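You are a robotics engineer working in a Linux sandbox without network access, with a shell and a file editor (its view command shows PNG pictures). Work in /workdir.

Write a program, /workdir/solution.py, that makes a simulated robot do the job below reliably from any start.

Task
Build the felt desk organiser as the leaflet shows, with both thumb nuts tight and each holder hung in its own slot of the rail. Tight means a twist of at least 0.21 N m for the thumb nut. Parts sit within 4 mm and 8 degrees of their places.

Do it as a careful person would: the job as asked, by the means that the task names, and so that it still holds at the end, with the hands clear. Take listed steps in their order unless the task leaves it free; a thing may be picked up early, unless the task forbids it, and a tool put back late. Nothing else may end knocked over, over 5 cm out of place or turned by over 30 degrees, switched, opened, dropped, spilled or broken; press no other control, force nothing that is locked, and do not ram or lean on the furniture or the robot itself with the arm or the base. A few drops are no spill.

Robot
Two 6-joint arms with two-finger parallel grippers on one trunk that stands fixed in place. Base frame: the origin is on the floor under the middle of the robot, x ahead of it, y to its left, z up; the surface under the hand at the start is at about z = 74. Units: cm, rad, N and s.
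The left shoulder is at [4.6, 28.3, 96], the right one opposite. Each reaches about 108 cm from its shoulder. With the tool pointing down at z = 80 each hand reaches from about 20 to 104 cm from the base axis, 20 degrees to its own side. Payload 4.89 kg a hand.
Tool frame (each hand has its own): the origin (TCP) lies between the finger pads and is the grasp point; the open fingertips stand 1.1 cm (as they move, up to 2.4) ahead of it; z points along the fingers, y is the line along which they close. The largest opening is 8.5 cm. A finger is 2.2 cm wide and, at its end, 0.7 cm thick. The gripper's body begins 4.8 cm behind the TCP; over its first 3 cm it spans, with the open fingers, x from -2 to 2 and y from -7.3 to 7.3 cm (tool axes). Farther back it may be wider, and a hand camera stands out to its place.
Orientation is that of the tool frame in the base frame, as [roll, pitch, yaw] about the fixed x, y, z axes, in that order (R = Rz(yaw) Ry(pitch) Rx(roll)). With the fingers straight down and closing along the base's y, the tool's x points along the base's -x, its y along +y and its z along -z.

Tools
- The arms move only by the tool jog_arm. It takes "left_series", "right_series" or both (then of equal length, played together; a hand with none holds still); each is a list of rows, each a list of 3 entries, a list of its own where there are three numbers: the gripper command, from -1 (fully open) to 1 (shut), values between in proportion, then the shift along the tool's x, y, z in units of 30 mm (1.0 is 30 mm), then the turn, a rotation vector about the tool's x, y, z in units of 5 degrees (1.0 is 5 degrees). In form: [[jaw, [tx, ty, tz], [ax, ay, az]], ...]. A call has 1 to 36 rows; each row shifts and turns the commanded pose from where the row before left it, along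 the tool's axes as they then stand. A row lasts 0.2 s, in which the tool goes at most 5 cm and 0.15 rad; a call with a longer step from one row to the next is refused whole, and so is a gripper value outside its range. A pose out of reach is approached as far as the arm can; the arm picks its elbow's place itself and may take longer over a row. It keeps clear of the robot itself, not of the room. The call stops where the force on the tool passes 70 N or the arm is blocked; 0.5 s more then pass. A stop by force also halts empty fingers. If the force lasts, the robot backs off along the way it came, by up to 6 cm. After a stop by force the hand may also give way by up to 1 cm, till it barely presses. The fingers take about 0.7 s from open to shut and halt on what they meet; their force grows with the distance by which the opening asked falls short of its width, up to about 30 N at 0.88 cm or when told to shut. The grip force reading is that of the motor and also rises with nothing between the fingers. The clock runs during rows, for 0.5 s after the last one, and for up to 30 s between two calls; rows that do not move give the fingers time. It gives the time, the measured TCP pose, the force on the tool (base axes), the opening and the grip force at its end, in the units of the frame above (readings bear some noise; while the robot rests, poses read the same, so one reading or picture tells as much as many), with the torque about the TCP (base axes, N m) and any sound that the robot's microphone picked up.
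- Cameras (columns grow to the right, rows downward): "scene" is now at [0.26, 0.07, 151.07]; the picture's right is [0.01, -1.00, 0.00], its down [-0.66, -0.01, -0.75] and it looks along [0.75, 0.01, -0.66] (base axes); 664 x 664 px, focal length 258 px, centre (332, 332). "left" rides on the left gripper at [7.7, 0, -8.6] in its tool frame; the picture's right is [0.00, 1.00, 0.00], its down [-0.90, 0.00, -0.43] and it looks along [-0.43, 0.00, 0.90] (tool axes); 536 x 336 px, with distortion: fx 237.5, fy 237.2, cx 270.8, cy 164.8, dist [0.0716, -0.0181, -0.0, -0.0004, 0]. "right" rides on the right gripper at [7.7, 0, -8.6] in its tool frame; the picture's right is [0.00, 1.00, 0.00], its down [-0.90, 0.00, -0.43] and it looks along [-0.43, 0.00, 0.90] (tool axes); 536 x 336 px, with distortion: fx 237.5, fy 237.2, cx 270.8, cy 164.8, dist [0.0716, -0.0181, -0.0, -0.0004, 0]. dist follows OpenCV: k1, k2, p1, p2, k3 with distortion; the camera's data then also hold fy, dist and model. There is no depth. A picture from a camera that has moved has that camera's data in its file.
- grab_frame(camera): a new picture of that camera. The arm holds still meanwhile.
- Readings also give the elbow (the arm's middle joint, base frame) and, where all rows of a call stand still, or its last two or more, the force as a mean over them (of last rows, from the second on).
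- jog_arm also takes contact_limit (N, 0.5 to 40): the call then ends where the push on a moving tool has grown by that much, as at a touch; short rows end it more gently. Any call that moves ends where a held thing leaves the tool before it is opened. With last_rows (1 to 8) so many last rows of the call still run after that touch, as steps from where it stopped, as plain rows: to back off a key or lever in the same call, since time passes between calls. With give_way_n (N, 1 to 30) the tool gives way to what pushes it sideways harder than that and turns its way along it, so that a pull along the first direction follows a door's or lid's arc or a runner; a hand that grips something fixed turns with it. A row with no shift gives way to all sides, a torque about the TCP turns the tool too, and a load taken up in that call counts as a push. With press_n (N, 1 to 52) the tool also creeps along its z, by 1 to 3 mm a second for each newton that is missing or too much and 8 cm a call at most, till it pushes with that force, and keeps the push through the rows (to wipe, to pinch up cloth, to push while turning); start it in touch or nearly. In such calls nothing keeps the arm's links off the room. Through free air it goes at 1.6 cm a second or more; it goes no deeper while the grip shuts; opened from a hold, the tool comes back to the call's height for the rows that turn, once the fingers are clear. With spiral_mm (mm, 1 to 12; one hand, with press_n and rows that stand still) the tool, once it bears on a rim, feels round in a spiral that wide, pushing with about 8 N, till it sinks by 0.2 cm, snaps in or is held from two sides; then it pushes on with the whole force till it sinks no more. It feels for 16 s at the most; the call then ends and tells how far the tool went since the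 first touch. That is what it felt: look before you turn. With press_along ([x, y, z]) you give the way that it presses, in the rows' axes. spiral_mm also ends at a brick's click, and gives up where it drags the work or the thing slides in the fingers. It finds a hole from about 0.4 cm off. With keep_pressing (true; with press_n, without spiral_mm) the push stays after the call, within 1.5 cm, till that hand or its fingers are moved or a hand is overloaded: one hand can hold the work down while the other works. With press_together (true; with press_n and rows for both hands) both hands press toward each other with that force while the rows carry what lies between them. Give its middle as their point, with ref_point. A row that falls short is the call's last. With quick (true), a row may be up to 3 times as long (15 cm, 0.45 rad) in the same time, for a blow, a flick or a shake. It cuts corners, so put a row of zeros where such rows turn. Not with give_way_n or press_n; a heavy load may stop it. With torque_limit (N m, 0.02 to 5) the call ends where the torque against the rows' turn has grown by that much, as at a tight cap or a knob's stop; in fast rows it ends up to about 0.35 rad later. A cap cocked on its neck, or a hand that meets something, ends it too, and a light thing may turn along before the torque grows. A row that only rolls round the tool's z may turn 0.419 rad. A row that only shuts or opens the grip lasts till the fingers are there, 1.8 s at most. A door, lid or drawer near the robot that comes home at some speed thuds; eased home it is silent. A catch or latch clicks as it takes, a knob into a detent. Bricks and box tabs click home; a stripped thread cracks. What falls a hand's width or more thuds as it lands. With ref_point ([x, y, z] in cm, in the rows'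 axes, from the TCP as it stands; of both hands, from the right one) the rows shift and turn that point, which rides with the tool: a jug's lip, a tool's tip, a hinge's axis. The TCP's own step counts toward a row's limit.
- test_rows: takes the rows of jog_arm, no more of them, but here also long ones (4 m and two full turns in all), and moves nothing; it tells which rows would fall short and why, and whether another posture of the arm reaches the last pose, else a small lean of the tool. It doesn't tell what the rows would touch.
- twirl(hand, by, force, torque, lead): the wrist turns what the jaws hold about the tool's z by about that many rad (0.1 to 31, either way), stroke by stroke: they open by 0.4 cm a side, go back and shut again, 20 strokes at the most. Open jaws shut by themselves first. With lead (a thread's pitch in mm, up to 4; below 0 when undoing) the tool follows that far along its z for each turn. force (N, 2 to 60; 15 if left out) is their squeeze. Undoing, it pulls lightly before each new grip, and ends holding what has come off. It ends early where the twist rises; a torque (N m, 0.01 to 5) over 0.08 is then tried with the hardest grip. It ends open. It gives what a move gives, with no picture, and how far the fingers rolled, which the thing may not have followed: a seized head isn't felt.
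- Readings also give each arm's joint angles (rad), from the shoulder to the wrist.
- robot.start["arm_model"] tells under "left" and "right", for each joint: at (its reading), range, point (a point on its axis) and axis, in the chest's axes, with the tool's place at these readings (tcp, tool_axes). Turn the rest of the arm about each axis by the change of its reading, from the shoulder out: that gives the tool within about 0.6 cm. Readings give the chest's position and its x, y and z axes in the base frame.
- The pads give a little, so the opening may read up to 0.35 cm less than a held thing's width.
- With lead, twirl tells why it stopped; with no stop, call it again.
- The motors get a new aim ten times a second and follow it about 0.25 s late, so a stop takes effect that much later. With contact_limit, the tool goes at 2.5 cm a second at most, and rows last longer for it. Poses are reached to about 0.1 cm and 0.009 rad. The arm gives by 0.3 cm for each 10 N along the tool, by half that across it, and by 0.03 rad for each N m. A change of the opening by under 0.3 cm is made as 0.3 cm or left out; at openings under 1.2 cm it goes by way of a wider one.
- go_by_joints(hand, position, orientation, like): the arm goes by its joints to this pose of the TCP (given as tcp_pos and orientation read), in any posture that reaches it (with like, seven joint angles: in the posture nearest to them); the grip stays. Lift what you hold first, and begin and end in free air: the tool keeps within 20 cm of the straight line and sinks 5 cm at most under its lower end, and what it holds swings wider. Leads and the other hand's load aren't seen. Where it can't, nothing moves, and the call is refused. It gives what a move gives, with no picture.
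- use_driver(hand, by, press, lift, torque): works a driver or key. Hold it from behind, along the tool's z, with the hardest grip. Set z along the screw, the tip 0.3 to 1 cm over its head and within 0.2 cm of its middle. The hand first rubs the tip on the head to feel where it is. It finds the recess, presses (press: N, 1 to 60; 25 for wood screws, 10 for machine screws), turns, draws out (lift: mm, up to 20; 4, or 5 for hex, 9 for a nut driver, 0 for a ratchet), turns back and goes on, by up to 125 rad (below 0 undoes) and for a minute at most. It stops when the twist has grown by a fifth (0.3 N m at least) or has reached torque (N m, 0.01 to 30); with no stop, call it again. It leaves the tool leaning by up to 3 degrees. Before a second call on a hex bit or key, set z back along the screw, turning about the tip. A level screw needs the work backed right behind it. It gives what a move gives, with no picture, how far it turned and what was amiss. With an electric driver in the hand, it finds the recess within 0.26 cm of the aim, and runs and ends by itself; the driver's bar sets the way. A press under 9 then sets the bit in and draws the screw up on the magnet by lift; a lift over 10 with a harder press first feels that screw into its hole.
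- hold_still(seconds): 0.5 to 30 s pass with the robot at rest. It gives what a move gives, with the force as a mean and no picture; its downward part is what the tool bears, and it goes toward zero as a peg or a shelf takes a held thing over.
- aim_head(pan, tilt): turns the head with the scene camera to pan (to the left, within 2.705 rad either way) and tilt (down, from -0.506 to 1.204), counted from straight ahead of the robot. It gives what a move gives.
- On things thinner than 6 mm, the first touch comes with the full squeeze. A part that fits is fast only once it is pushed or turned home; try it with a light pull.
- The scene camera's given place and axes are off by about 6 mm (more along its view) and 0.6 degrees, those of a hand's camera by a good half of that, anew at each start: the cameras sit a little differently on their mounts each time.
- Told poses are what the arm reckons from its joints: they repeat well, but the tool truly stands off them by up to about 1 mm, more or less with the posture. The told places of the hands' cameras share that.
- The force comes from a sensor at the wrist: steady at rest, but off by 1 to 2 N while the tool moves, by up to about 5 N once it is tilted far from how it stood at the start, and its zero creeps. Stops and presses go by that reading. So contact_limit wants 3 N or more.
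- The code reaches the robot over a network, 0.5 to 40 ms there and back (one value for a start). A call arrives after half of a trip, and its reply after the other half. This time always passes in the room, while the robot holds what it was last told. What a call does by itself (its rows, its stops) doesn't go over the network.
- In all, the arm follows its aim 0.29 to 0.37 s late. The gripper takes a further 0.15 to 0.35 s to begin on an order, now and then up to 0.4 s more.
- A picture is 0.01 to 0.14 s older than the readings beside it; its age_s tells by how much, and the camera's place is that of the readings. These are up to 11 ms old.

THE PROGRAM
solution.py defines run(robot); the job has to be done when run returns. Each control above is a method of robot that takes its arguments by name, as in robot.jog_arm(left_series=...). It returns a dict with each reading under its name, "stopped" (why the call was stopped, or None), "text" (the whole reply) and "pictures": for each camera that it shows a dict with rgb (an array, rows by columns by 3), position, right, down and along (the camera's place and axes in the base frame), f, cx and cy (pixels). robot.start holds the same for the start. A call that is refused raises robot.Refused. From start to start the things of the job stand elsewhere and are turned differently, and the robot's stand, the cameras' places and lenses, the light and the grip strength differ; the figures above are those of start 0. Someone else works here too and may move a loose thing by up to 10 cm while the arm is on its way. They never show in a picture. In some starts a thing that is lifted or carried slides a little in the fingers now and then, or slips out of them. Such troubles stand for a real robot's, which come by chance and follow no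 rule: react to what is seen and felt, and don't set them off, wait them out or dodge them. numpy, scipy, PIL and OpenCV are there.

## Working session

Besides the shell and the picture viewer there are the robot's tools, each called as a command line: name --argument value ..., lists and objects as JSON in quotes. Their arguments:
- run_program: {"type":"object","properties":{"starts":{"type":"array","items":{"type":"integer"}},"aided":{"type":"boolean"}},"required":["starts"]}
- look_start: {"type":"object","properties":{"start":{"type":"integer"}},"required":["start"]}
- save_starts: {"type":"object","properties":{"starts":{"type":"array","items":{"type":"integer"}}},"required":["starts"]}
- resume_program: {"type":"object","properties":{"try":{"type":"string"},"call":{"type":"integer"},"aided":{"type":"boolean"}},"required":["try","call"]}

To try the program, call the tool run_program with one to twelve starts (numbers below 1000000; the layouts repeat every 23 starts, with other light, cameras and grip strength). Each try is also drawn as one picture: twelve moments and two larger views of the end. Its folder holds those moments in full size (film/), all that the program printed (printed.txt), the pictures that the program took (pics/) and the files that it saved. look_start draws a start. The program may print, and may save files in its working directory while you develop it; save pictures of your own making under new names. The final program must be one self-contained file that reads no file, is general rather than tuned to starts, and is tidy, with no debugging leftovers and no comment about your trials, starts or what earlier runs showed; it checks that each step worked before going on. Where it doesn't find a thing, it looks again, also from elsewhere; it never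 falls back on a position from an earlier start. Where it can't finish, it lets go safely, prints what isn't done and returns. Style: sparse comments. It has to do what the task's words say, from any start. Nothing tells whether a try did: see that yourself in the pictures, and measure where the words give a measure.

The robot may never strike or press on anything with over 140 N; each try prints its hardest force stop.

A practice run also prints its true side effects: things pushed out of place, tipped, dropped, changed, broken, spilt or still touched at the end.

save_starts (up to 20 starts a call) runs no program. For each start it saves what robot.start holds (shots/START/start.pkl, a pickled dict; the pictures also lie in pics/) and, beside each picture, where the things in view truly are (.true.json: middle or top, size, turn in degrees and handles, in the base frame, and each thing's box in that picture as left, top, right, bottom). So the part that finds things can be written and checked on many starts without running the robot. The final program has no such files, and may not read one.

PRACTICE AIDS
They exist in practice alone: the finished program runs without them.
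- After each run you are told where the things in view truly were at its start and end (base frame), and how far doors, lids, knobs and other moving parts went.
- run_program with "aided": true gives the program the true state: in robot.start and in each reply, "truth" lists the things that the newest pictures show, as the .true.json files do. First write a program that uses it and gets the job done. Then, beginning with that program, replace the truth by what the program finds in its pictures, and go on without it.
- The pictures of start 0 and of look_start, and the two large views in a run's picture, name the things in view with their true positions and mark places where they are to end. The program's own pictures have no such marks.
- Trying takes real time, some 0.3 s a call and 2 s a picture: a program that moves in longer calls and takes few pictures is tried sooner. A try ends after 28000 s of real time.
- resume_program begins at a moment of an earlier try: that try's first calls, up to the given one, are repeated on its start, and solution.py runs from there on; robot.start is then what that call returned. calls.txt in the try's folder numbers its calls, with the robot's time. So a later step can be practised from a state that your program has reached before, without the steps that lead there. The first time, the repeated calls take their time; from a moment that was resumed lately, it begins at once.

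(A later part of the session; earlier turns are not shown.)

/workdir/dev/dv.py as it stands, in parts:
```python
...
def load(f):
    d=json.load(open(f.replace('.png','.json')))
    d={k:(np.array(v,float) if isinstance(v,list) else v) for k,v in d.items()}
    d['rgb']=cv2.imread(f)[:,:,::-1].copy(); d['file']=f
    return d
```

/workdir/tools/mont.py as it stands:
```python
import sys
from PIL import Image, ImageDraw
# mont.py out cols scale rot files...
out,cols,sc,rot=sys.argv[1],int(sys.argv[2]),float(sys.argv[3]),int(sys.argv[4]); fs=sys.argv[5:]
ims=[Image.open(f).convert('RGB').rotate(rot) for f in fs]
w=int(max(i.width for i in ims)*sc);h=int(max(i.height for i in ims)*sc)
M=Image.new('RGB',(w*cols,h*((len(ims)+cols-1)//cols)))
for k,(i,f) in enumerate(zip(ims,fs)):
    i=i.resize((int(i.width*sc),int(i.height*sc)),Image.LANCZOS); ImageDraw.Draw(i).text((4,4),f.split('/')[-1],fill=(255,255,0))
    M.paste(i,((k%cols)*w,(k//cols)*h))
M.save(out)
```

run_program --starts '[1,3,5,7,10,11,12,17,18,21]' --aided true

```text
start 1: the program ran to its end; ended at 56 s after 31 calls; force stops 0; side effects: none; picture: runs/007_start1/film.png
truly, at the start (base frame, cm): organiser base middle [92.2, -5.6, 83.0], turned 106.0 degrees; grooved post middle [91.6, -33.7, 83.4], turned -99.0 degrees; grooved post middle [90.5, -40.1, 83.4], turned -99.0 degrees; wide felt panel middle [85.4, 29.7, 78.4], turned 3.0 degrees; narrow felt panel middle [85.7, 25.2, 77.3], turned 3.0 degrees; slotted rail middle [86.0, 20.3, 76.0], turned 3.0 degrees; top bar middle [87.0, 15.3, 74.5], turned 0.0 degrees; pen cup middle [79.4, -35.2, 77.7], turned 104.0 degrees; clip dish middle [70.7, -3.0, 75.6], turned -39.0 degrees; marker pocket middle [78.3,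 -6.2, 76.7], turned -162.0 degrees; cable hook middle [77.0, -19.2, 76.5], turned 72.0 degrees; thumb nut middle [72.7, -41.3, 74.8], turned -24.0 degrees; thumb nut middle [77.2, -27.3, 74.8], turned -47.0 degrees; peg holder middle [91.1, -36.7, 76.0], turned -99.0 degrees
truly, at the end (base frame, cm): organiser base middle [92.2, -5.6, 83.0], turned 106.0 degrees; grooved post middle [91.6, -33.7, 83.4], turned -99.0 degrees; grooved post middle [90.5, -40.1, 83.4], turned -99.0 degrees; wide felt panel middle [85.4, 29.7, 78.4], turned 3.0 degrees; narrow felt panel middle [85.7, 25.2, 77.3], turned 3.0 degrees; slotted rail middle [86.0, 20.3, 76.0], turned 3.0 degrees; top bar middle [87.0, 15.3, 74.5], turned 0.0 degrees; pen cup middle [79.4, -35.2, 77.7], turned 104.0 degrees; clip dish middle [70.7, -3.0, 75.6], turned -39.0 degrees; marker pocket middle [78.3, -6.2, 76.7], turned -162.0 degrees; cable hook middle [77.0, -19.2, 76.5], turned 72.0 degrees; thumb nut middle [72.7, -41.3, 74.8], turned -24.0 degrees; thumb nut middle [77.2, -27.3, 74.8], turned -47.0 degrees; spear finial middle [75.5, -69.5, 75.5], turned 180.0 degrees; slotted holder middle [85.7, 25.2, 75.1], turned -87.0 degrees; peg holder middle [91.1, -36.7, 76.0], turned -99.0 degrees

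start 3: the program ran to its end; ended at 58 s after 31 calls; force stops 0; side effects: none; picture: runs/007_start3/film.png
truly, at the start (base frame, cm): organiser base middle [87.5, -2.3, 83.0], turned -89.0 degrees; grooved post middle [95.3, -28.1, 83.4], turned -89.0 degrees; grooved post middle [95.4, -34.6, 83.4], turned -89.0 degrees; wide felt panel middle [90.4, 35.6, 78.4], turned 0.0 degrees; narrow felt panel middle [90.3, 31.1, 77.3], turned 0.0 degrees; slotted rail middle [102.0, 26.2, 75.8], turned 0.0 degrees; top bar middle [84.6, 21.3, 74.5], turned 0.0 degrees; pen cup middle [77.2, 6.2, 77.7], turned -9.0 degrees; clip dish middle [65.5, 6.2, 75.6], turned -74.0 degrees; marker pocket middle [75.1, -15.1, 76.7], turned 52.0 degrees; cable hook middle [74.7, -8.0, 76.5], turned -88.0 degrees; thumb nut middle [68.6, -24.1, 74.8], turned -177.0 degrees; thumb nut middle [91.9, -42.6, 74.8], turned -5.0 degrees; slotted holder middle [90.3, 31.1, 75.1], turned -90.0 degrees; peg holder middle [95.3, -31.2, 76.0], turned -89.0 degrees; spear finial middle [70.5, -64.5, 75.5], turned 180.0 degrees
truly, at the end (base frame, cm): organiser base middle [87.5, -2.3, 83.0], turned -89.0 degrees; grooved post middle [95.3, -28.1, 83.4], turned -89.0 degrees; grooved post middle [95.4, -34.6, 83.4], turned -89.0 degrees; wide felt panel middle [90.4, 35.6, 78.4], turned 0.0 degrees; narrow felt panel middle [90.3, 31.1, 77.3], turned 0.0 degrees; slotted rail middle [102.0, 26.2, 75.8], turned 0.0 degrees; top bar middle [84.6, 21.3, 74.5], turned 0.0 degrees; pen cup middle [77.2, 6.2, 77.7], turned -9.0 degrees; clip dish middle [65.5, 6.2, 75.6], turned -74.0 degrees; marker pocket middle [75.1, -15.1, 76.7], turned 52.0 degrees; cable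 hook middle [74.7, -8.0, 76.5], turned -88.0 degrees; thumb nut middle [68.6, -24.1, 74.8], turned -177.0 degrees; thumb nut middle [91.9, -42.6, 74.8], turned -5.0 degrees; spear finial middle [70.5, -64.5, 75.5], turned 180.0 degrees; welcome sign middle [78.8, -66.0, 77.0], turned -90.0 degrees; blue flag middle [83.5, -65.6, 78.9], turned 90.0 degrees

start 5: the program ran to its end; ended at 54 s after 31 calls; force stops 0; side effects: none; picture: runs/007_start5/film.png
truly, at the start (base frame, cm): organiser base middle [80.9, -12.9, 83.0], turned -78.0 degrees; grooved post middle [87.5, -35.4, 83.4], turned -90.0 degrees; grooved post middle [87.5, -41.9, 83.4], turned -90.0 degrees; wide felt panel middle [84.2, 26.5, 78.4], turned 8.0 degrees; narrow felt panel middle [84.8, 22.1, 77.3], turned 8.0 degrees; slotted rail middle [85.5, 17.2, 76.0], turned 8.0 degrees; top bar middle [82.9, 9.1, 74.5], turned -3.0 degrees; pen cup middle [99.2, -24.8, 77.7], turned -174.0 degrees; clip dish middle [66.1, -21.1, 75.6], turned 35.0 degrees; marker pocket middle [96.4, -15.1, 76.7], turned -127.0 degrees; cable hook middle [72.8, -37.1, 76.5], turned 146.0 degrees; thumb nut middle [78.4, -39.3, 74.8], turned 10.0 degrees; thumb nut middle [82.9, -51.2, 74.8], turned 171.0 degrees; slotted holder middle [84.8, 22.1, 75.1], turned -82.0 degrees; peg holder middle [87.5, -38.5, 76.0], turned -90.0 degrees
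truly, at the end (base frame, cm): organiser base middle [80.9, -12.9, 83.0], turned -78.0 degrees; grooved post middle [87.5, -35.4, 83.4], turned -90.0 degrees; grooved post middle [87.5, -41.9, 83.4], turned -90.0 degrees; wide felt panel middle [84.2, 26.5, 78.4], turned 8.0 degrees; narrow felt panel middle [84.8, 22.1, 77.3], turned 8.0 degrees; slotted rail middle [85.5, 17.2, 76.0], turned 8.0 degrees; top bar middle [82.9, 9.1, 74.5], turned -3.0 degrees; pen cup middle [99.2, -24.8, 77.7], turned -174.0 degrees; clip dish middle [66.1, -21.1, 75.6], turned 35.0 degrees; marker pocket middle [96.4, -15.1, 76.7], turned -127.0 degrees; cable hook middle [72.8, -37.1, 76.5], turned 146.0 degrees; thumb nut middle [78.4, -39.3, 74.8], turned 10.0 degrees; thumb nut middle [82.9, -51.2, 74.8], turned 171.0 degrees; peg holder middle [87.5, -38.5, 76.0], turned -90.0 degrees; slotted holder middle [84.8, 22.1, 75.1], turned -82.0 degrees; spear finial middle [70.5, -74.5, 75.5], turned 180.0 degrees

start 7: the program ran to its end; ended at 55 s after 31 calls; force stops 0; side effects: none; picture: runs/007_start7/film.png
truly, at the start (base frame, cm): organiser base middle [88.8, -1.2, 83.0], turned -87.0 degrees; grooved post middle [83.3, -29.6, 83.4], turned -89.0 degrees; grooved post middle [83.4, -36.1, 83.4], turned -89.0 degrees; wide felt panel middle [88.4, 35.4, 78.4], turned 9.0 degrees; narrow felt panel middle [89.1, 31.0, 77.3], turned 9.0 degrees; slotted rail middle [91.3, 26.4, 76.0], turned 9.0 degrees; top bar middle [79.0, 20.1, 74.5], turned -1.0 degrees; pen cup middle [87.5, -47.4, 77.7], turned -90.0 degrees; clip dish middle [64.7, 13.2, 75.6], turned -23.0 degrees; marker pocket middle [73.7, -1.3, 76.7], turned -138.0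 degrees; cable hook middle [98.4, -29.3, 76.5], turned -167.0 degrees; thumb nut middle [77.1, -37.2, 74.8], turned -88.0 degrees; thumb nut middle [69.6, -15.8, 74.8], turned 164.0 degrees; peg holder middle [83.4, -32.7, 76.0], turned -89.0 degrees; spear finial middle [70.5, -64.5, 75.5], turned 180.0 degrees; welcome sign middle [78.8, -66.0, 77.0], turned -90.0 degrees
truly, at the end (base frame, cm): organiser base middle [88.8, -1.2, 83.0], turned -87.0 degrees; grooved post middle [83.3, -29.6, 83.4], turned -89.0 degrees; grooved post middle [83.4, -36.1, 83.4], turned -89.0 degrees; wide felt panel middle [88.4, 35.4, 78.4], turned 9.0 degrees; narrow felt panel middle [89.1, 31.0, 77.3], turned 9.0 degrees; slotted rail middle [91.3, 26.4, 76.0], turned 9.0 degrees; top bar middle [79.0, 20.1, 74.5], turned -1.0 degrees; pen cup middle [87.5, -47.4, 77.7], turned -90.0 degrees; clip dish middle [64.7, 13.2, 75.6], turned -23.0 degrees; marker pocket middle [73.7, -1.3, 76.7], turned -138.0 degrees; cable hook middle [98.4, -29.3, 76.5], turned -167.0 degrees; thumb nut middle [77.1, -37.2, 74.8], turned -88.0 degrees; thumb nut middle [69.6, -15.8, 74.8], turned 164.0 degrees; spear finial middle [70.5, -64.5, 75.5], turned 180.0 degrees; welcome sign middle [78.8, -66.0, 77.0], turned -90.0 degrees; peg holder middle [83.4, -32.7, 76.0], turned -89.0 degrees

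start 10: the program ran to its end; ended at 56 s after 31 calls; force stops 0; side effects: none; picture: runs/007_start10/film.png
truly, at the start (base frame, cm): organiser base middle [94.3, -8.3, 83.0], turned 65.0 degrees; grooved post middle [89.7, -31.2, 83.4], turned -88.0 degrees; grooved post middle [90.0, -37.7, 83.4], turned -88.0 degrees; wide felt panel middle [85.5, 31.4, 78.4], turned -9.0 degrees; narrow felt panel middle [84.8, 27.0, 77.3], turned -9.0 degrees; slotted rail middle [83.3, 17.1, 75.2], turned -176.0 degrees; top bar middle [89.3, 15.3, 74.5], turned -175.0 degrees; pen cup middle [75.2, -30.7, 77.7], turned 131.0 degrees; clip dish middle [73.5, 7.8, 75.6], turned -91.0 degrees; marker pocket middle [70.1, 0.9, 76.7], turned -174.0 degrees; cable hook middle [75.5, -11.1, 76.5], turned 37.0 degrees; thumb nut middle [72.9, -20.9, 74.8], turned -84.0 degrees; thumb nut middle [87.7, -47.2, 74.8], turned -143.0 degrees; peg holder middle [89.8, -34.3, 76.0], turned -88.0 degrees; spear finial middle [75.5, -69.5, 75.5], turned 180.0 degrees; slotted holder middle [84.8, 27.0, 75.1], turned -99.0 degrees
truly, at the end (base frame, cm): organiser base middle [94.3, -8.3, 83.0], turned 65.0 degrees; grooved post middle [89.7, -31.2, 83.4], turned -88.0 degrees; grooved post middle [90.0, -37.7, 83.4], turned -88.0 degrees; wide felt panel middle [85.5, 31.4, 78.4], turned -9.0 degrees; narrow felt panel middle [84.8, 27.0, 77.3], turned -9.0 degrees; slotted rail middle [83.3, 17.1, 75.2], turned -176.0 degrees; top bar middle [89.3, 15.3, 74.5], turned -175.0 degrees; pen cup middle [75.2, -30.7, 77.7], turned 131.0 degrees; clip dish middle [73.5, 7.8, 75.6], turned -91.0 degrees; marker pocket middle [70.1, 0.9, 76.7], turned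 -174.0 degrees; cable hook middle [75.5, -11.1, 76.5], turned 37.0 degrees; thumb nut middle [72.9, -20.9, 74.8], turned -84.0 degrees; thumb nut middle [87.7, -47.2, 74.8], turned -143.0 degrees; slotted holder middle [84.8, 27.0, 75.1], turned -99.0 degrees; spear finial middle [75.5, -69.5, 75.5], turned 180.0 degrees; peg holder middle [89.8, -34.3, 76.0], turned -88.0 degrees

start 11: the program ran to its end; ended at 57 s after 31 calls; force stops 0; side effects: none; picture: runs/007_start11/film.png
truly, at the start (base frame, cm): organiser base middle [101.3, -3.3, 83.0], turned 98.0 degrees; grooved post middle [82.9, -28.4, 83.4], turned -107.0 degrees; grooved post middle [81.0, -34.6, 83.4], turned -107.0 degrees; wide felt panel middle [90.3, 37.2, 78.4], turned 2.0 degrees; narrow felt panel middle [90.5, 32.7, 77.3], turned 2.0 degrees; slotted rail middle [90.7, 27.9, 76.0], turned 2.0 degrees; top bar middle [87.8, 23.1, 74.5], turned 0.0 degrees; pen cup middle [81.7, 5.5, 77.7], turned -23.0 degrees; clip dish middle [73.4, 8.9, 75.6], turned -23.0 degrees; marker pocket middle [81.8, -4.5, 76.7], turned 130.0 degrees; cable hook middle [76.2, -13.3, 76.5], turned 93.0 degrees; thumb nut middle [90.0, -7.5, 74.8], turned -85.0 degrees; thumb nut middle [84.4, -11.3, 74.8], turned -112.0 degrees; peg holder middle [82.0, -31.4, 76.0], turned -107.0 degrees; slotted holder middle [90.5, 32.7, 75.1], turned -88.0 degrees
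truly, at the end (base frame, cm): organiser base middle [101.3, -3.3, 83.0], turned 98.0 degrees; grooved post middle [82.9, -28.4, 83.4], turned -107.0 degrees; grooved post middle [81.0, -34.6, 83.4], turned -107.0 degrees; wide felt panel middle [90.3, 37.2, 78.4], turned 2.0 degrees; narrow felt panel middle [90.5, 32.7, 77.3], turned 2.0 degrees; slotted rail middle [90.7, 27.9, 76.0], turned 2.0 degrees; top bar middle [87.8, 23.1, 74.5], turned 0.0 degrees; pen cup middle [81.7, 5.5, 77.7], turned -23.0 degrees; clip dish middle [73.4, 8.9, 75.6], turned -23.0 degrees; marker pocket middle [81.8, -4.5, 76.7], turned 130.0 degrees; cable hook middle [76.2, -13.3, 76.5], turned 93.0 degrees; thumb nut middle [90.0, -7.5, 74.8], turned -85.0 degrees; thumb nut middle [84.4, -11.3, 74.8], turned -112.0 degrees; spear finial middle [75.5, -64.5, 75.5], turned 180.0 degrees; peg holder middle [82.0, -31.4, 76.0], turned -107.0 degrees; welcome sign middle [83.8, -66.0, 77.0], turned -90.0 degrees

start 12: the program ran to its end; ended at 54 s after 31 calls; force stops 0; side effects: none; picture: runs/007_start12/film.png
truly, at the start (base frame, cm): organiser base middle [88.7, 7.7, 83.0], turned -88.0 degrees; grooved post middle [74.9, -4.3, 83.4], turned -95.0 degrees; grooved post middle [74.4, -10.8, 83.4], turned -95.0 degrees; wide felt panel middle [82.6, 46.7, 78.4], turned 4.0 degrees; narrow felt panel middle [83.0, 42.2, 77.3], turned 4.0 degrees; slotted rail middle [83.3, 37.3, 76.0], turned 4.0 degrees; top bar middle [65.7, 13.3, 74.5], turned 90.0 degrees; pen cup middle [73.5, 5.0, 77.7], turned -19.0 degrees; clip dish middle [77.8, 23.0, 75.6], turned 12.0 degrees; marker pocket middle [73.5, 12.8, 76.7], turned 93.0 degrees; cable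 hook middle [69.3, -17.5, 76.5], turned 6.0 degrees; thumb nut middle [102.2, -13.2, 74.8], turned 62.0 degrees; thumb nut middle [93.3, -19.8, 74.8], turned -124.0 degrees; peg holder middle [74.6, -7.4, 76.0], turned -95.0 degrees; slotted holder middle [83.0, 42.2, 75.1], turned -86.0 degrees
truly, at the end (base frame, cm): organiser base middle [88.7, 7.7, 83.0], turned -88.0 degrees; grooved post middle [74.9, -4.3, 83.4], turned -95.0 degrees; grooved post middle [74.4, -10.8, 83.4], turned -95.0 degrees; wide felt panel middle [82.6, 46.7, 78.4], turned 4.0 degrees; narrow felt panel middle [83.0, 42.2, 77.3], turned 4.0 degrees; slotted rail middle [83.3, 37.3, 76.0], turned 4.0 degrees; top bar middle [65.7, 13.3, 74.5], turned 90.0 degrees; pen cup middle [73.5, 5.0, 77.7], turned -19.0 degrees; clip dish middle [77.8, 23.0, 75.6], turned 12.0 degrees; marker pocket middle [73.5, 12.8, 76.7], turned 93.0 degrees; cable hook middle [69.3, -17.5, 76.5], turned 6.0 degrees; thumb nut middle [102.2, -13.2, 74.8], turned 62.0 degrees; thumb nut middle [93.3, -19.8, 74.8], turned -124.0 degrees; spear finial middle [70.5, -54.5, 75.5], turned 180.0 degrees; welcome sign middle [78.8, -56.0, 77.0], turned -90.0 degrees; blue flag middle [83.5, -55.6, 78.9], turned 90.0 degrees

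start 17: the program ran to its end; ended at 56 s after 31 calls; force stops 0; side effects: none; picture: runs/007_start17/film.png
truly, at the start (base frame, cm): organiser base middle [87.7, -11.0, 83.0], turned -90.0 degrees; grooved post middle [85.7, -39.1, 83.4], turned -77.0 degrees; grooved post middle [87.2, -45.4, 83.4], turned -77.0 degrees; wide felt panel middle [84.8, 26.3, 78.4], turned -4.0 degrees; narrow felt panel middle [84.5, 21.8, 77.3], turned -4.0 degrees; slotted rail middle [84.1, 16.9, 76.0], turned -4.0 degrees; top bar middle [84.7, 11.4, 74.5], turned 3.0 degrees; pen cup middle [71.0, -19.9, 77.7], turned 52.0 degrees; clip dish middle [68.5, -5.2, 75.6], turned 106.0 degrees; marker pocket middle [98.4, -3.7, 76.7], turned -25.0 degrees; cable hook middle [78.8, -0.3, 76.5], turned -102.0 degrees; thumb nut middle [102.9, -48.5, 74.8], turned -42.0 degrees; thumb nut middle [70.5, -28.6, 74.8], turned -17.0 degrees; slotted holder middle [84.5, 21.8, 75.1], turned -94.0 degrees
truly, at the end (base frame, cm): organiser base middle [87.7, -11.0, 83.0], turned -90.0 degrees; grooved post middle [85.7, -39.1, 83.4], turned -77.0 degrees; grooved post middle [87.2, -45.4, 83.4], turned -77.0 degrees; wide felt panel middle [84.8, 26.3, 78.4], turned -4.0 degrees; narrow felt panel middle [84.5, 21.8, 77.3], turned -4.0 degrees; slotted rail middle [84.1, 16.9, 76.0], turned -4.0 degrees; top bar middle [84.7, 11.4, 74.5], turned 3.0 degrees; pen cup middle [71.0, -19.9, 77.7], turned 52.0 degrees; clip dish middle [68.5, -5.2, 75.6], turned 106.0 degrees; marker pocket middle [98.4, -3.7, 76.7], turned -25.0 degrees; cable hook middle [78.8, -0.3, 76.5], turned -102.0 degrees; thumb nut middle [102.9, -48.5, 74.8], turned -42.0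 degrees; thumb nut middle [70.5, -28.6, 74.8], turned -17.0 degrees; peg holder middle [86.4, -42.1, 76.0], turned -77.0 degrees; slotted holder middle [84.5, 21.8, 75.1], turned -94.0 degrees; spear finial middle [70.5, -74.5, 75.5], turned 180.0 degrees

start 18: the program ran to its end; ended at 56 s after 31 calls; force stops 0; side effects: none; picture: runs/007_start18/film.png
truly, at the start (base frame, cm): organiser base middle [87.3, -10.5, 83.0], turned -94.0 degrees; grooved post middle [96.8, -36.7, 83.4], turned -54.0 degrees; grooved post middle [100.6, -42.0, 83.4], turned -54.0 degrees; wide felt panel middle [87.8, 24.1, 78.4], turned -3.0 degrees; narrow felt panel middle [87.6, 19.6, 77.3], turned -3.0 degrees; slotted rail middle [87.4, 14.7, 76.0], turned -3.0 degrees; top bar middle [82.0, 10.3, 74.5], turned 0.0 degrees; pen cup middle [65.0, -14.1, 77.7], turned -179.0 degrees; clip dish middle [68.7, -3.4, 75.6], turned -81.0 degrees; marker pocket middle [73.1, -14.7, 76.7], turned -10.0 degrees; cable hook middle [66.2, -38.0, 76.5], turned -104.0 degrees; thumb nut middle [74.2, -21.6, 74.8], turned 90.0 degrees; thumb nut middle [68.7, -21.0, 74.8], turned 134.0 degrees; slotted holder middle [87.6, 19.6, 75.1], turned -93.0 degrees
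truly, at the end (base frame, cm): organiser base middle [87.3, -10.5, 83.0], turned -94.0 degrees; grooved post middle [96.8, -36.7, 83.4], turned -54.0 degrees; grooved post middle [100.6, -42.0, 83.4], turned -54.0 degrees; wide felt panel middle [87.8, 24.1, 78.4], turned -3.0 degrees; narrow felt panel middle [87.6, 19.6, 77.3], turned -3.0 degrees; slotted rail middle [87.4, 14.7, 76.0], turned -3.0 degrees; top bar middle [82.0, 10.3, 74.5], turned 0.0 degrees; pen cup middle [65.0, -14.1, 77.7], turned -179.0 degrees; clip dish middle [68.7, -3.4, 75.6], turned -81.0 degrees; marker pocket middle [73.1, -14.7, 76.7], turned -10.0 degrees; cable hook middle [66.2, -38.0, 76.5], turned -104.0 degrees; thumb nut middle [74.2, -21.6, 74.8], turned 90.0 degrees; thumb nut middle [68.7, -21.0, 74.8], turned 134.0 degrees; spear finial middle [70.5, -74.5, 75.5], turned 180.0 degrees; slotted holder middle [87.6, 19.6, 75.1], turned -93.0 degrees; welcome sign middle [78.8, -76.0, 77.0], turned -90.0 degrees

start 21: the program ran to its end; ended at 57 s after 31 calls; force stops 0; side effects: none; picture: runs/007_start21/film.png
truly, at the start (base frame, cm): organiser base middle [94.0, -7.3, 83.0], turned -73.0 degrees; grooved post middle [75.6, -30.7, 83.4], turned -82.0 degrees; grooved post middle [76.5, -37.1, 83.4], turned -82.0 degrees; wide felt panel middle [85.8, 29.1, 78.4], turned -2.0 degrees; narrow felt panel middle [85.7, 24.6, 77.3], turned -2.0 degrees; slotted rail middle [76.8, 32.5, 75.2], turned 2.0 degrees; top bar middle [82.0, 15.3, 74.5], turned 0.0 degrees; pen cup middle [76.2, -21.4, 77.7], turned 116.0 degrees; clip dish middle [68.2, 5.4, 75.6], turned 26.0 degrees; marker pocket middle [77.4, -1.7, 76.7], turned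 135.0 degrees; cable hook middle [93.0, -41.1, 76.5], turned -82.0 degrees; thumb nut middle [69.0, -21.5, 74.8], turned -42.0 degrees; thumb nut middle [79.2, -11.4, 74.8], turned -171.0 degrees; slotted holder middle [85.7, 24.6, 75.1], turned -92.0 degrees; peg holder middle [76.0, -33.7, 76.0], turned -82.0 degrees
truly, at the end (base frame, cm): organiser base middle [94.0, -7.3, 83.0], turned -73.0 degrees; grooved post middle [75.6, -30.7, 83.4], turned -82.0 degrees; grooved post middle [76.5, -37.1, 83.4], turned -82.0 degrees; wide felt panel middle [85.8, 29.1, 78.4], turned -2.0 degrees; narrow felt panel middle [85.7, 24.6, 77.3], turned -2.0 degrees; slotted rail middle [76.8, 32.5, 75.2], turned 2.0 degrees; top bar middle [82.0, 15.3, 74.5], turned 0.0 degrees; pen cup middle [76.2, -21.4, 77.7], turned 116.0 degrees; clip dish middle [68.2, 5.4, 75.6], turned 26.0 degrees; marker pocket middle [77.4, -1.7, 76.7], turned 135.0 degrees; cable hook middle [93.0, -41.1, 76.5], turned -82.0 degrees; thumb nut middle [69.0, -21.5, 74.8], turned -42.0 degrees; thumb nut middle [79.2, -11.4, 74.8], turned -171.0 degrees; peg holder middle [76.0, -33.7, 76.0], turned -82.0 degrees; spear finial middle [70.5, -69.5, 75.5], turned 180.0 degrees; slotted holder middle [85.7, 24.6, 75.1], turned -92.0 degrees
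```

```bash
cd /workdir
python3 - <<'E'
import pickle,glob,numpy as np
from scipy.spatial.transform import Rotation as Rot
out={'left':[],'right':[]}
for f in glob.glob('/workdir/runs/007_*/rec.pkl'):
    for n,p,R,P in pickle.load(open(f,'rb')):
        C=np.array([P['right'],P['down'],P['along']]).T
        out[n].append(np.r_[R.T@(P['position']-p),(R.T@C)[:,2],(R.T@C)[:,0]])
for n in out: a=np.array(out[n]); print(n,a.mean(0).round(4),a.std(0).round(4))
E
P=runs/007_start21/pics; python3 tools/mont.py view/a.png 3 1.2 180 $(ls $P/*_left.png | sed -n 2,5p) $(ls $P/*_right.png | sed -n 2,5p) $(ls runs/007_start10/pics/*_left.png | sed -n 4p) $(ls runs/007_start3/pics/*_left.png | sed -n 4p) $(ls runs/007_start12/pics/*_right.png | sed -n 2p) $(ls runs/007_start5/pics/*_right.png | sed -n 4p)
```

```text
left [ 7.6948e+00  2.1000e-03 -8.6298e+00 -4.3010e-01 -1.0000e-04  9.0280e-01
 -1.0000e-04  1.0000e+00  1.0000e-04] [0.0473 0.0285 0.0256 0.0008 0.0009 0.0004 0.0008 0.     0.0009]
right [ 7.6813e+00 -2.7000e-03 -8.5998e+00 -4.3010e-01 -1.0000e-04  9.0280e-01
 -2.0000e-04  1.0000e+00 -0.0000e+00] [0.0367 0.0263 0.0238 0.0009 0.0009 0.0004 0.0009 0.     0.001 ]
```

View /workdir/view/a.png

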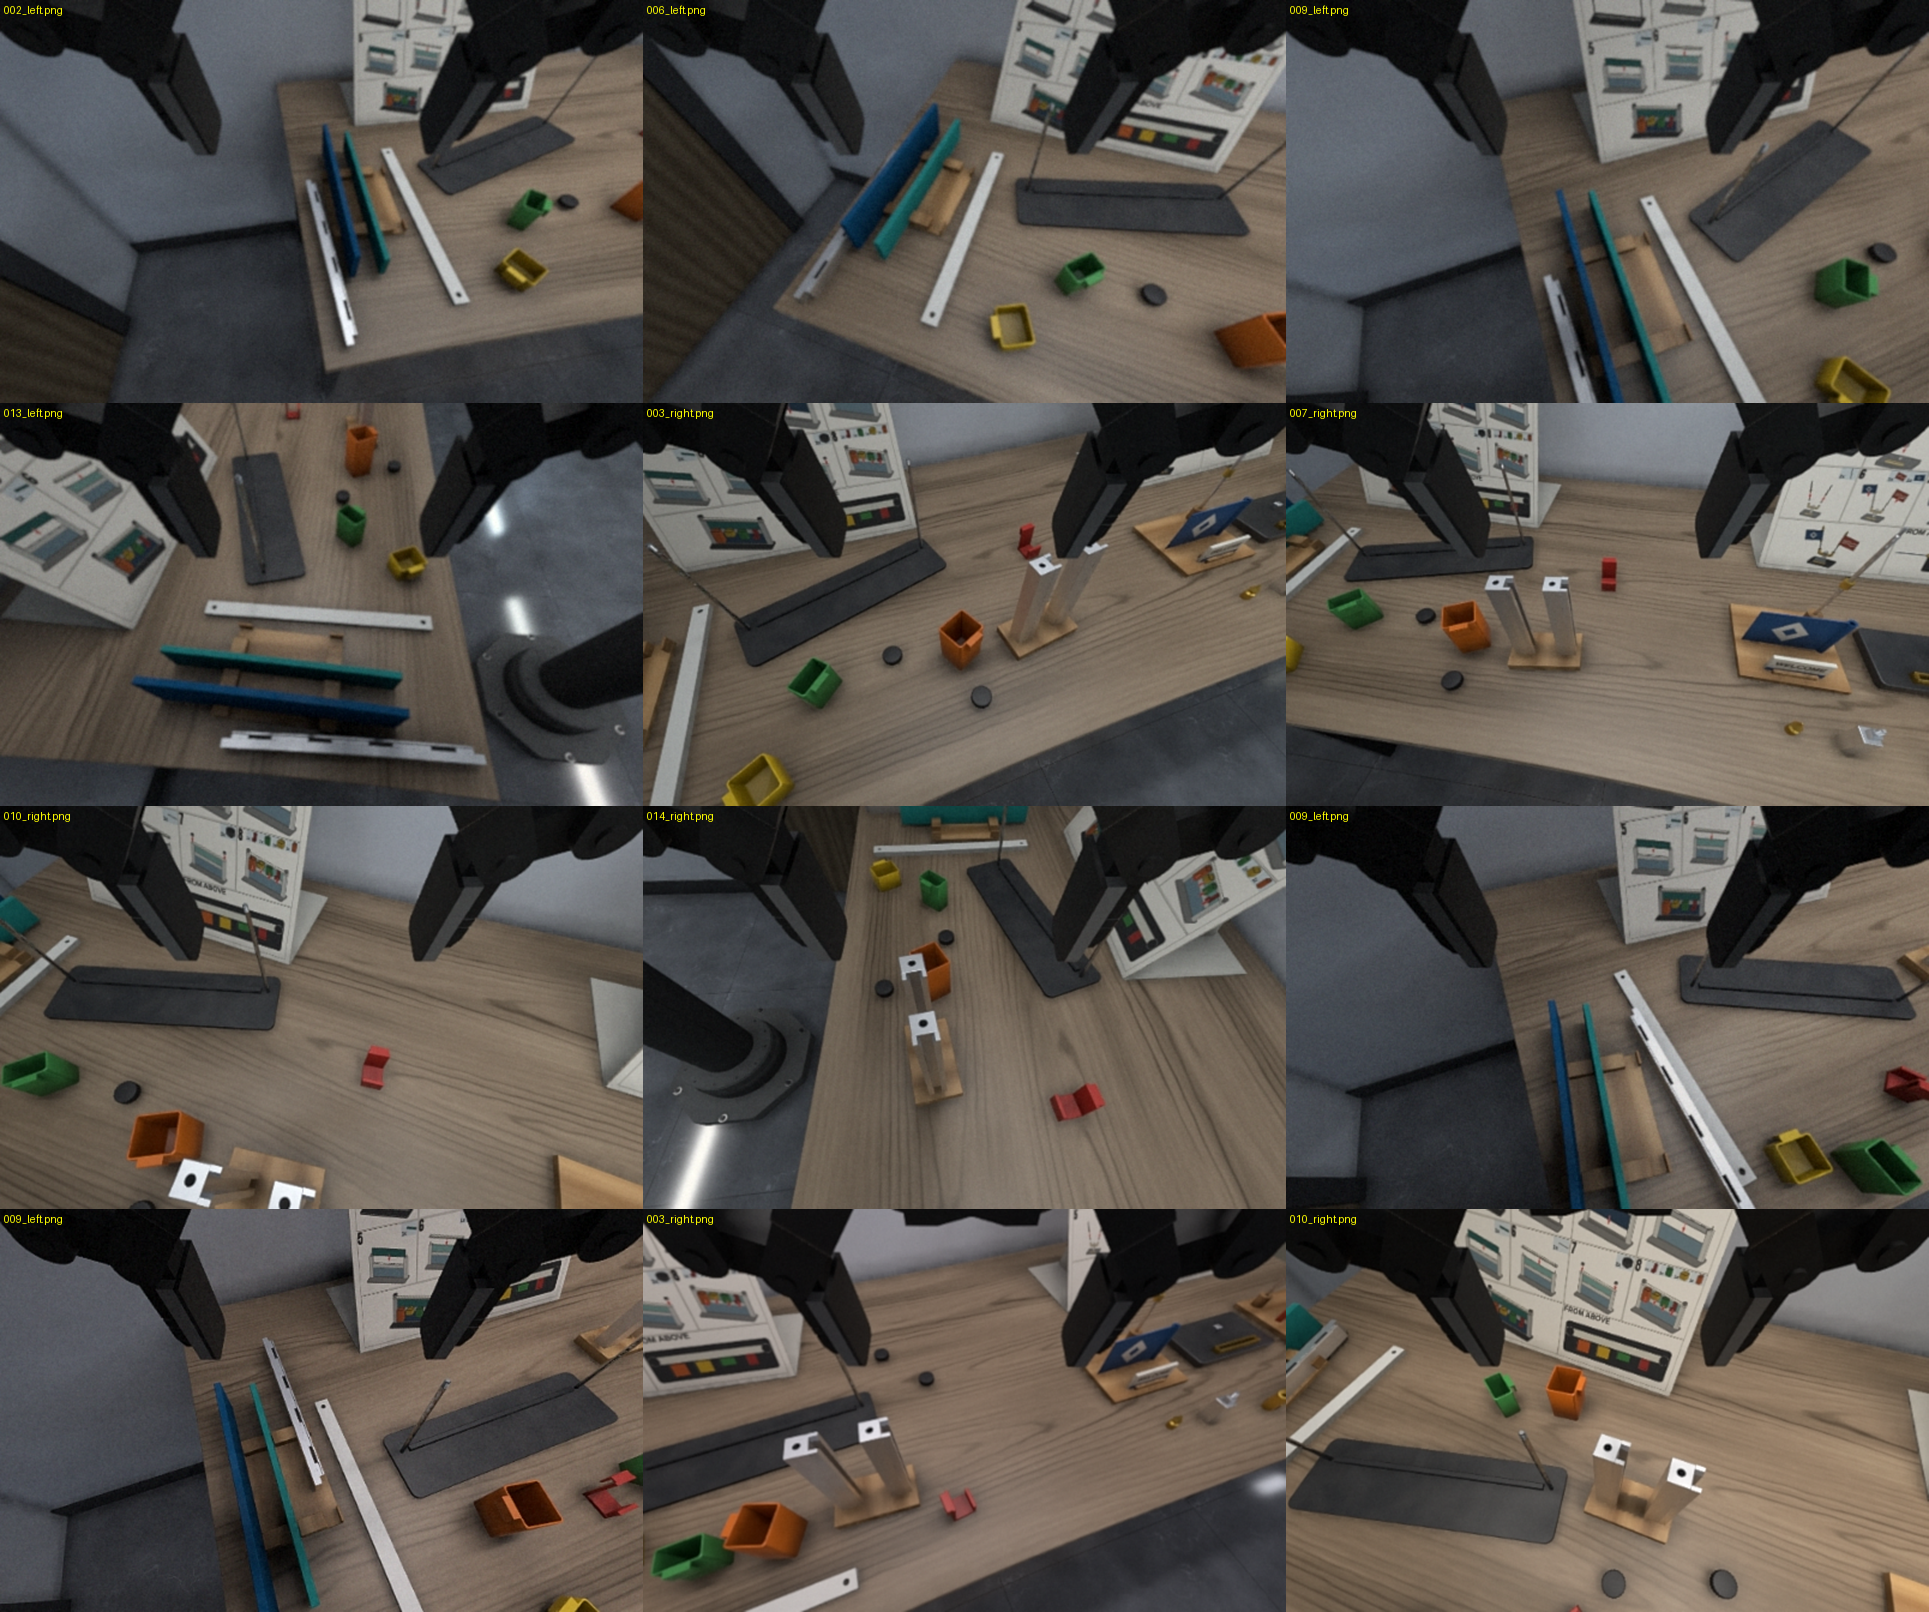

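```bash
cd /workdir && ls && ls dev tools runs && cat dev/lib0.py && cat dev/kin.py
```

```text
dev
pics
runs
shots
solution.py
start0
tools
view
dev:
ba.py
dv.py
expl.py
kin.py
lib0.py
m1.py
m2.py
meas.py

runs:
003_start0
004_start0
005_start0
006_start0
006_start1
006_start13
006_start14
006_start16
006_start18
006_start2
006_start20
006_start22
006_start4
006_start6
006_start8
007_start1
007_start10
007_start11
007_start12
007_start17
007_start18
007_start21
007_start3
007_start5
007_start7

tools:
crop.py
lst.py
mont.py
import numpy as np, cv2, time, pickle
from scipy.spatial.transform import Rotation as Rot

def Rz(a): return Rot.from_rotvec([0,0,a]).as_matrix()
def Ry(a): return Rot.from_rotvec([0,a,0]).as_matrix()
def Rx(a): return Rot.from_rotvec([a,0,0]).as_matrix()
DOWN=np.diag([-1.,1.,-1.])
CAM=np.array([7.7,0,-8.6])
D=np.radians
class Arm:
    def __init__(s,robot,name):
        s.r=robot; s.n=name; s.jaw=-1; s.upd(robot.start)
    def upd(s,o):
        s.o=o
        s.p=np.array(o[s.n+'_tcp_pos'],float); s.R=Rot.from_euler('xyz',o[s.n+'_orientation']).as_matrix()
    def rows(s,p,R,step=4.0,ang=0.13):
        w=Rot.from_matrix(s.R.T@R).as_rotvec(); d=np.array(p)-s.p
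        n=int(max(1,np.ceil(np.linalg.norm(d)/step),np.ceil(np.linalg.norm(w)/ang)))
        out=[];Rc=s.R.copy()
        for i in range(n):
            out.append([s.jaw,list(map(float,Rc.T@d/n/3)),list(map(float,w/n/D(5)))])
            Rc=Rc@Rot.from_rotvec(w/n).as_matrix()
        return out
    def go(s,p,R=None,step=4.0,**k):
        R=s.R if R is None else R
        rows=s.rows(p,R,step)
        for i in range(0,len(rows),36):
            o=s.r.jog_arm(**{s.n+'_series':rows[i:i+36]},**k); s.upd(o)
            if o['stopped']: print('STOP',o['stopped']); break
        print(s.n,'go',np.round(p,2),'err',np.round(s.p-p,2),np.round(Rot.from_matrix(s.R@R.T).as_rotvec(),3),'F',o[s.n+'_ft_force'],'t',o['clock'])
        return o
    def grip(s,j):
        s.jaw=j
        o=s.r.jog_arm(**{s.n+'_series':[[j,[0,0,0],[0,0,0]]]}); s.upd(o); print('grip',j,o[s.n+'_opening'],o[s.n+'_grip_force']); return o
    def look(s):
        return s.r.grab_frame(camera=s.n)
    def camgo(s,c,R):
        return s.go(np.array(c)-R@CAM,R)
def both(L,Rr,pl,Rl,pr,Rr_,n,**k):
    ser={}
    for A,p,R in ((L,pl,Rl),(Rr,pr,Rr_)):
        w=Rot.from_matrix(A.R.T@R).as_rotvec(); d=np.array(p)-A.p; out=[];Rc=A.R.copy()
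        for i in range(n):
            out.append([A.jaw,list(map(float,Rc.T@d/n/3)),list(map(float,w/n/D(5)))]); Rc=Rc@Rot.from_rotvec(w/n).as_matrix()
        ser[A.n+'_series']=out
    o=L.r.jog_arm(**ser,**k); L.upd(o); Rr.upd(o)
    print('both',o['stopped'],np.round(L.p-pl,2),np.round(Rr.p-pr,2),o['left_ft_force'],o['right_ft_force'],o['left_opening'],o['right_opening'],o['clock'])
    return o
def tr(o,name):
    for t in o['truth']:
        if t['name']==name: print('   truth',name,t['centre'],t['yaw'],t['tilt'],t['foot_top_z'])
def jaw(w): return 1-2*w/8.5
def ik(side,p,R):
    sg=1.0 if side=='left' else -1.0
    W=np.asarray(p)-24.22*R[:,2]-np.array([6,42*sg,96.0])
    r=np.hypot(W[0],W[1])
    az=np.arctan2(W[1],W[0])+sg*np.arcsin(min(1,13.36/r))
    u=np.array([np.cos(az),np.sin(az),0]); n=np.array([-u[1],u[0],0])
    a=np.cross(R[:,2],n); s=np.linalg.norm(a); a/=s
    V=W-9.98*a
    d=np.hypot(V@u,V[2])
    y0=np.cross(a,R[:,2])
    roll=np.arctan2(R[:,1]@np.cross(R[:,2],y0),R[:,1]@y0)
    return d,s,roll,az
```

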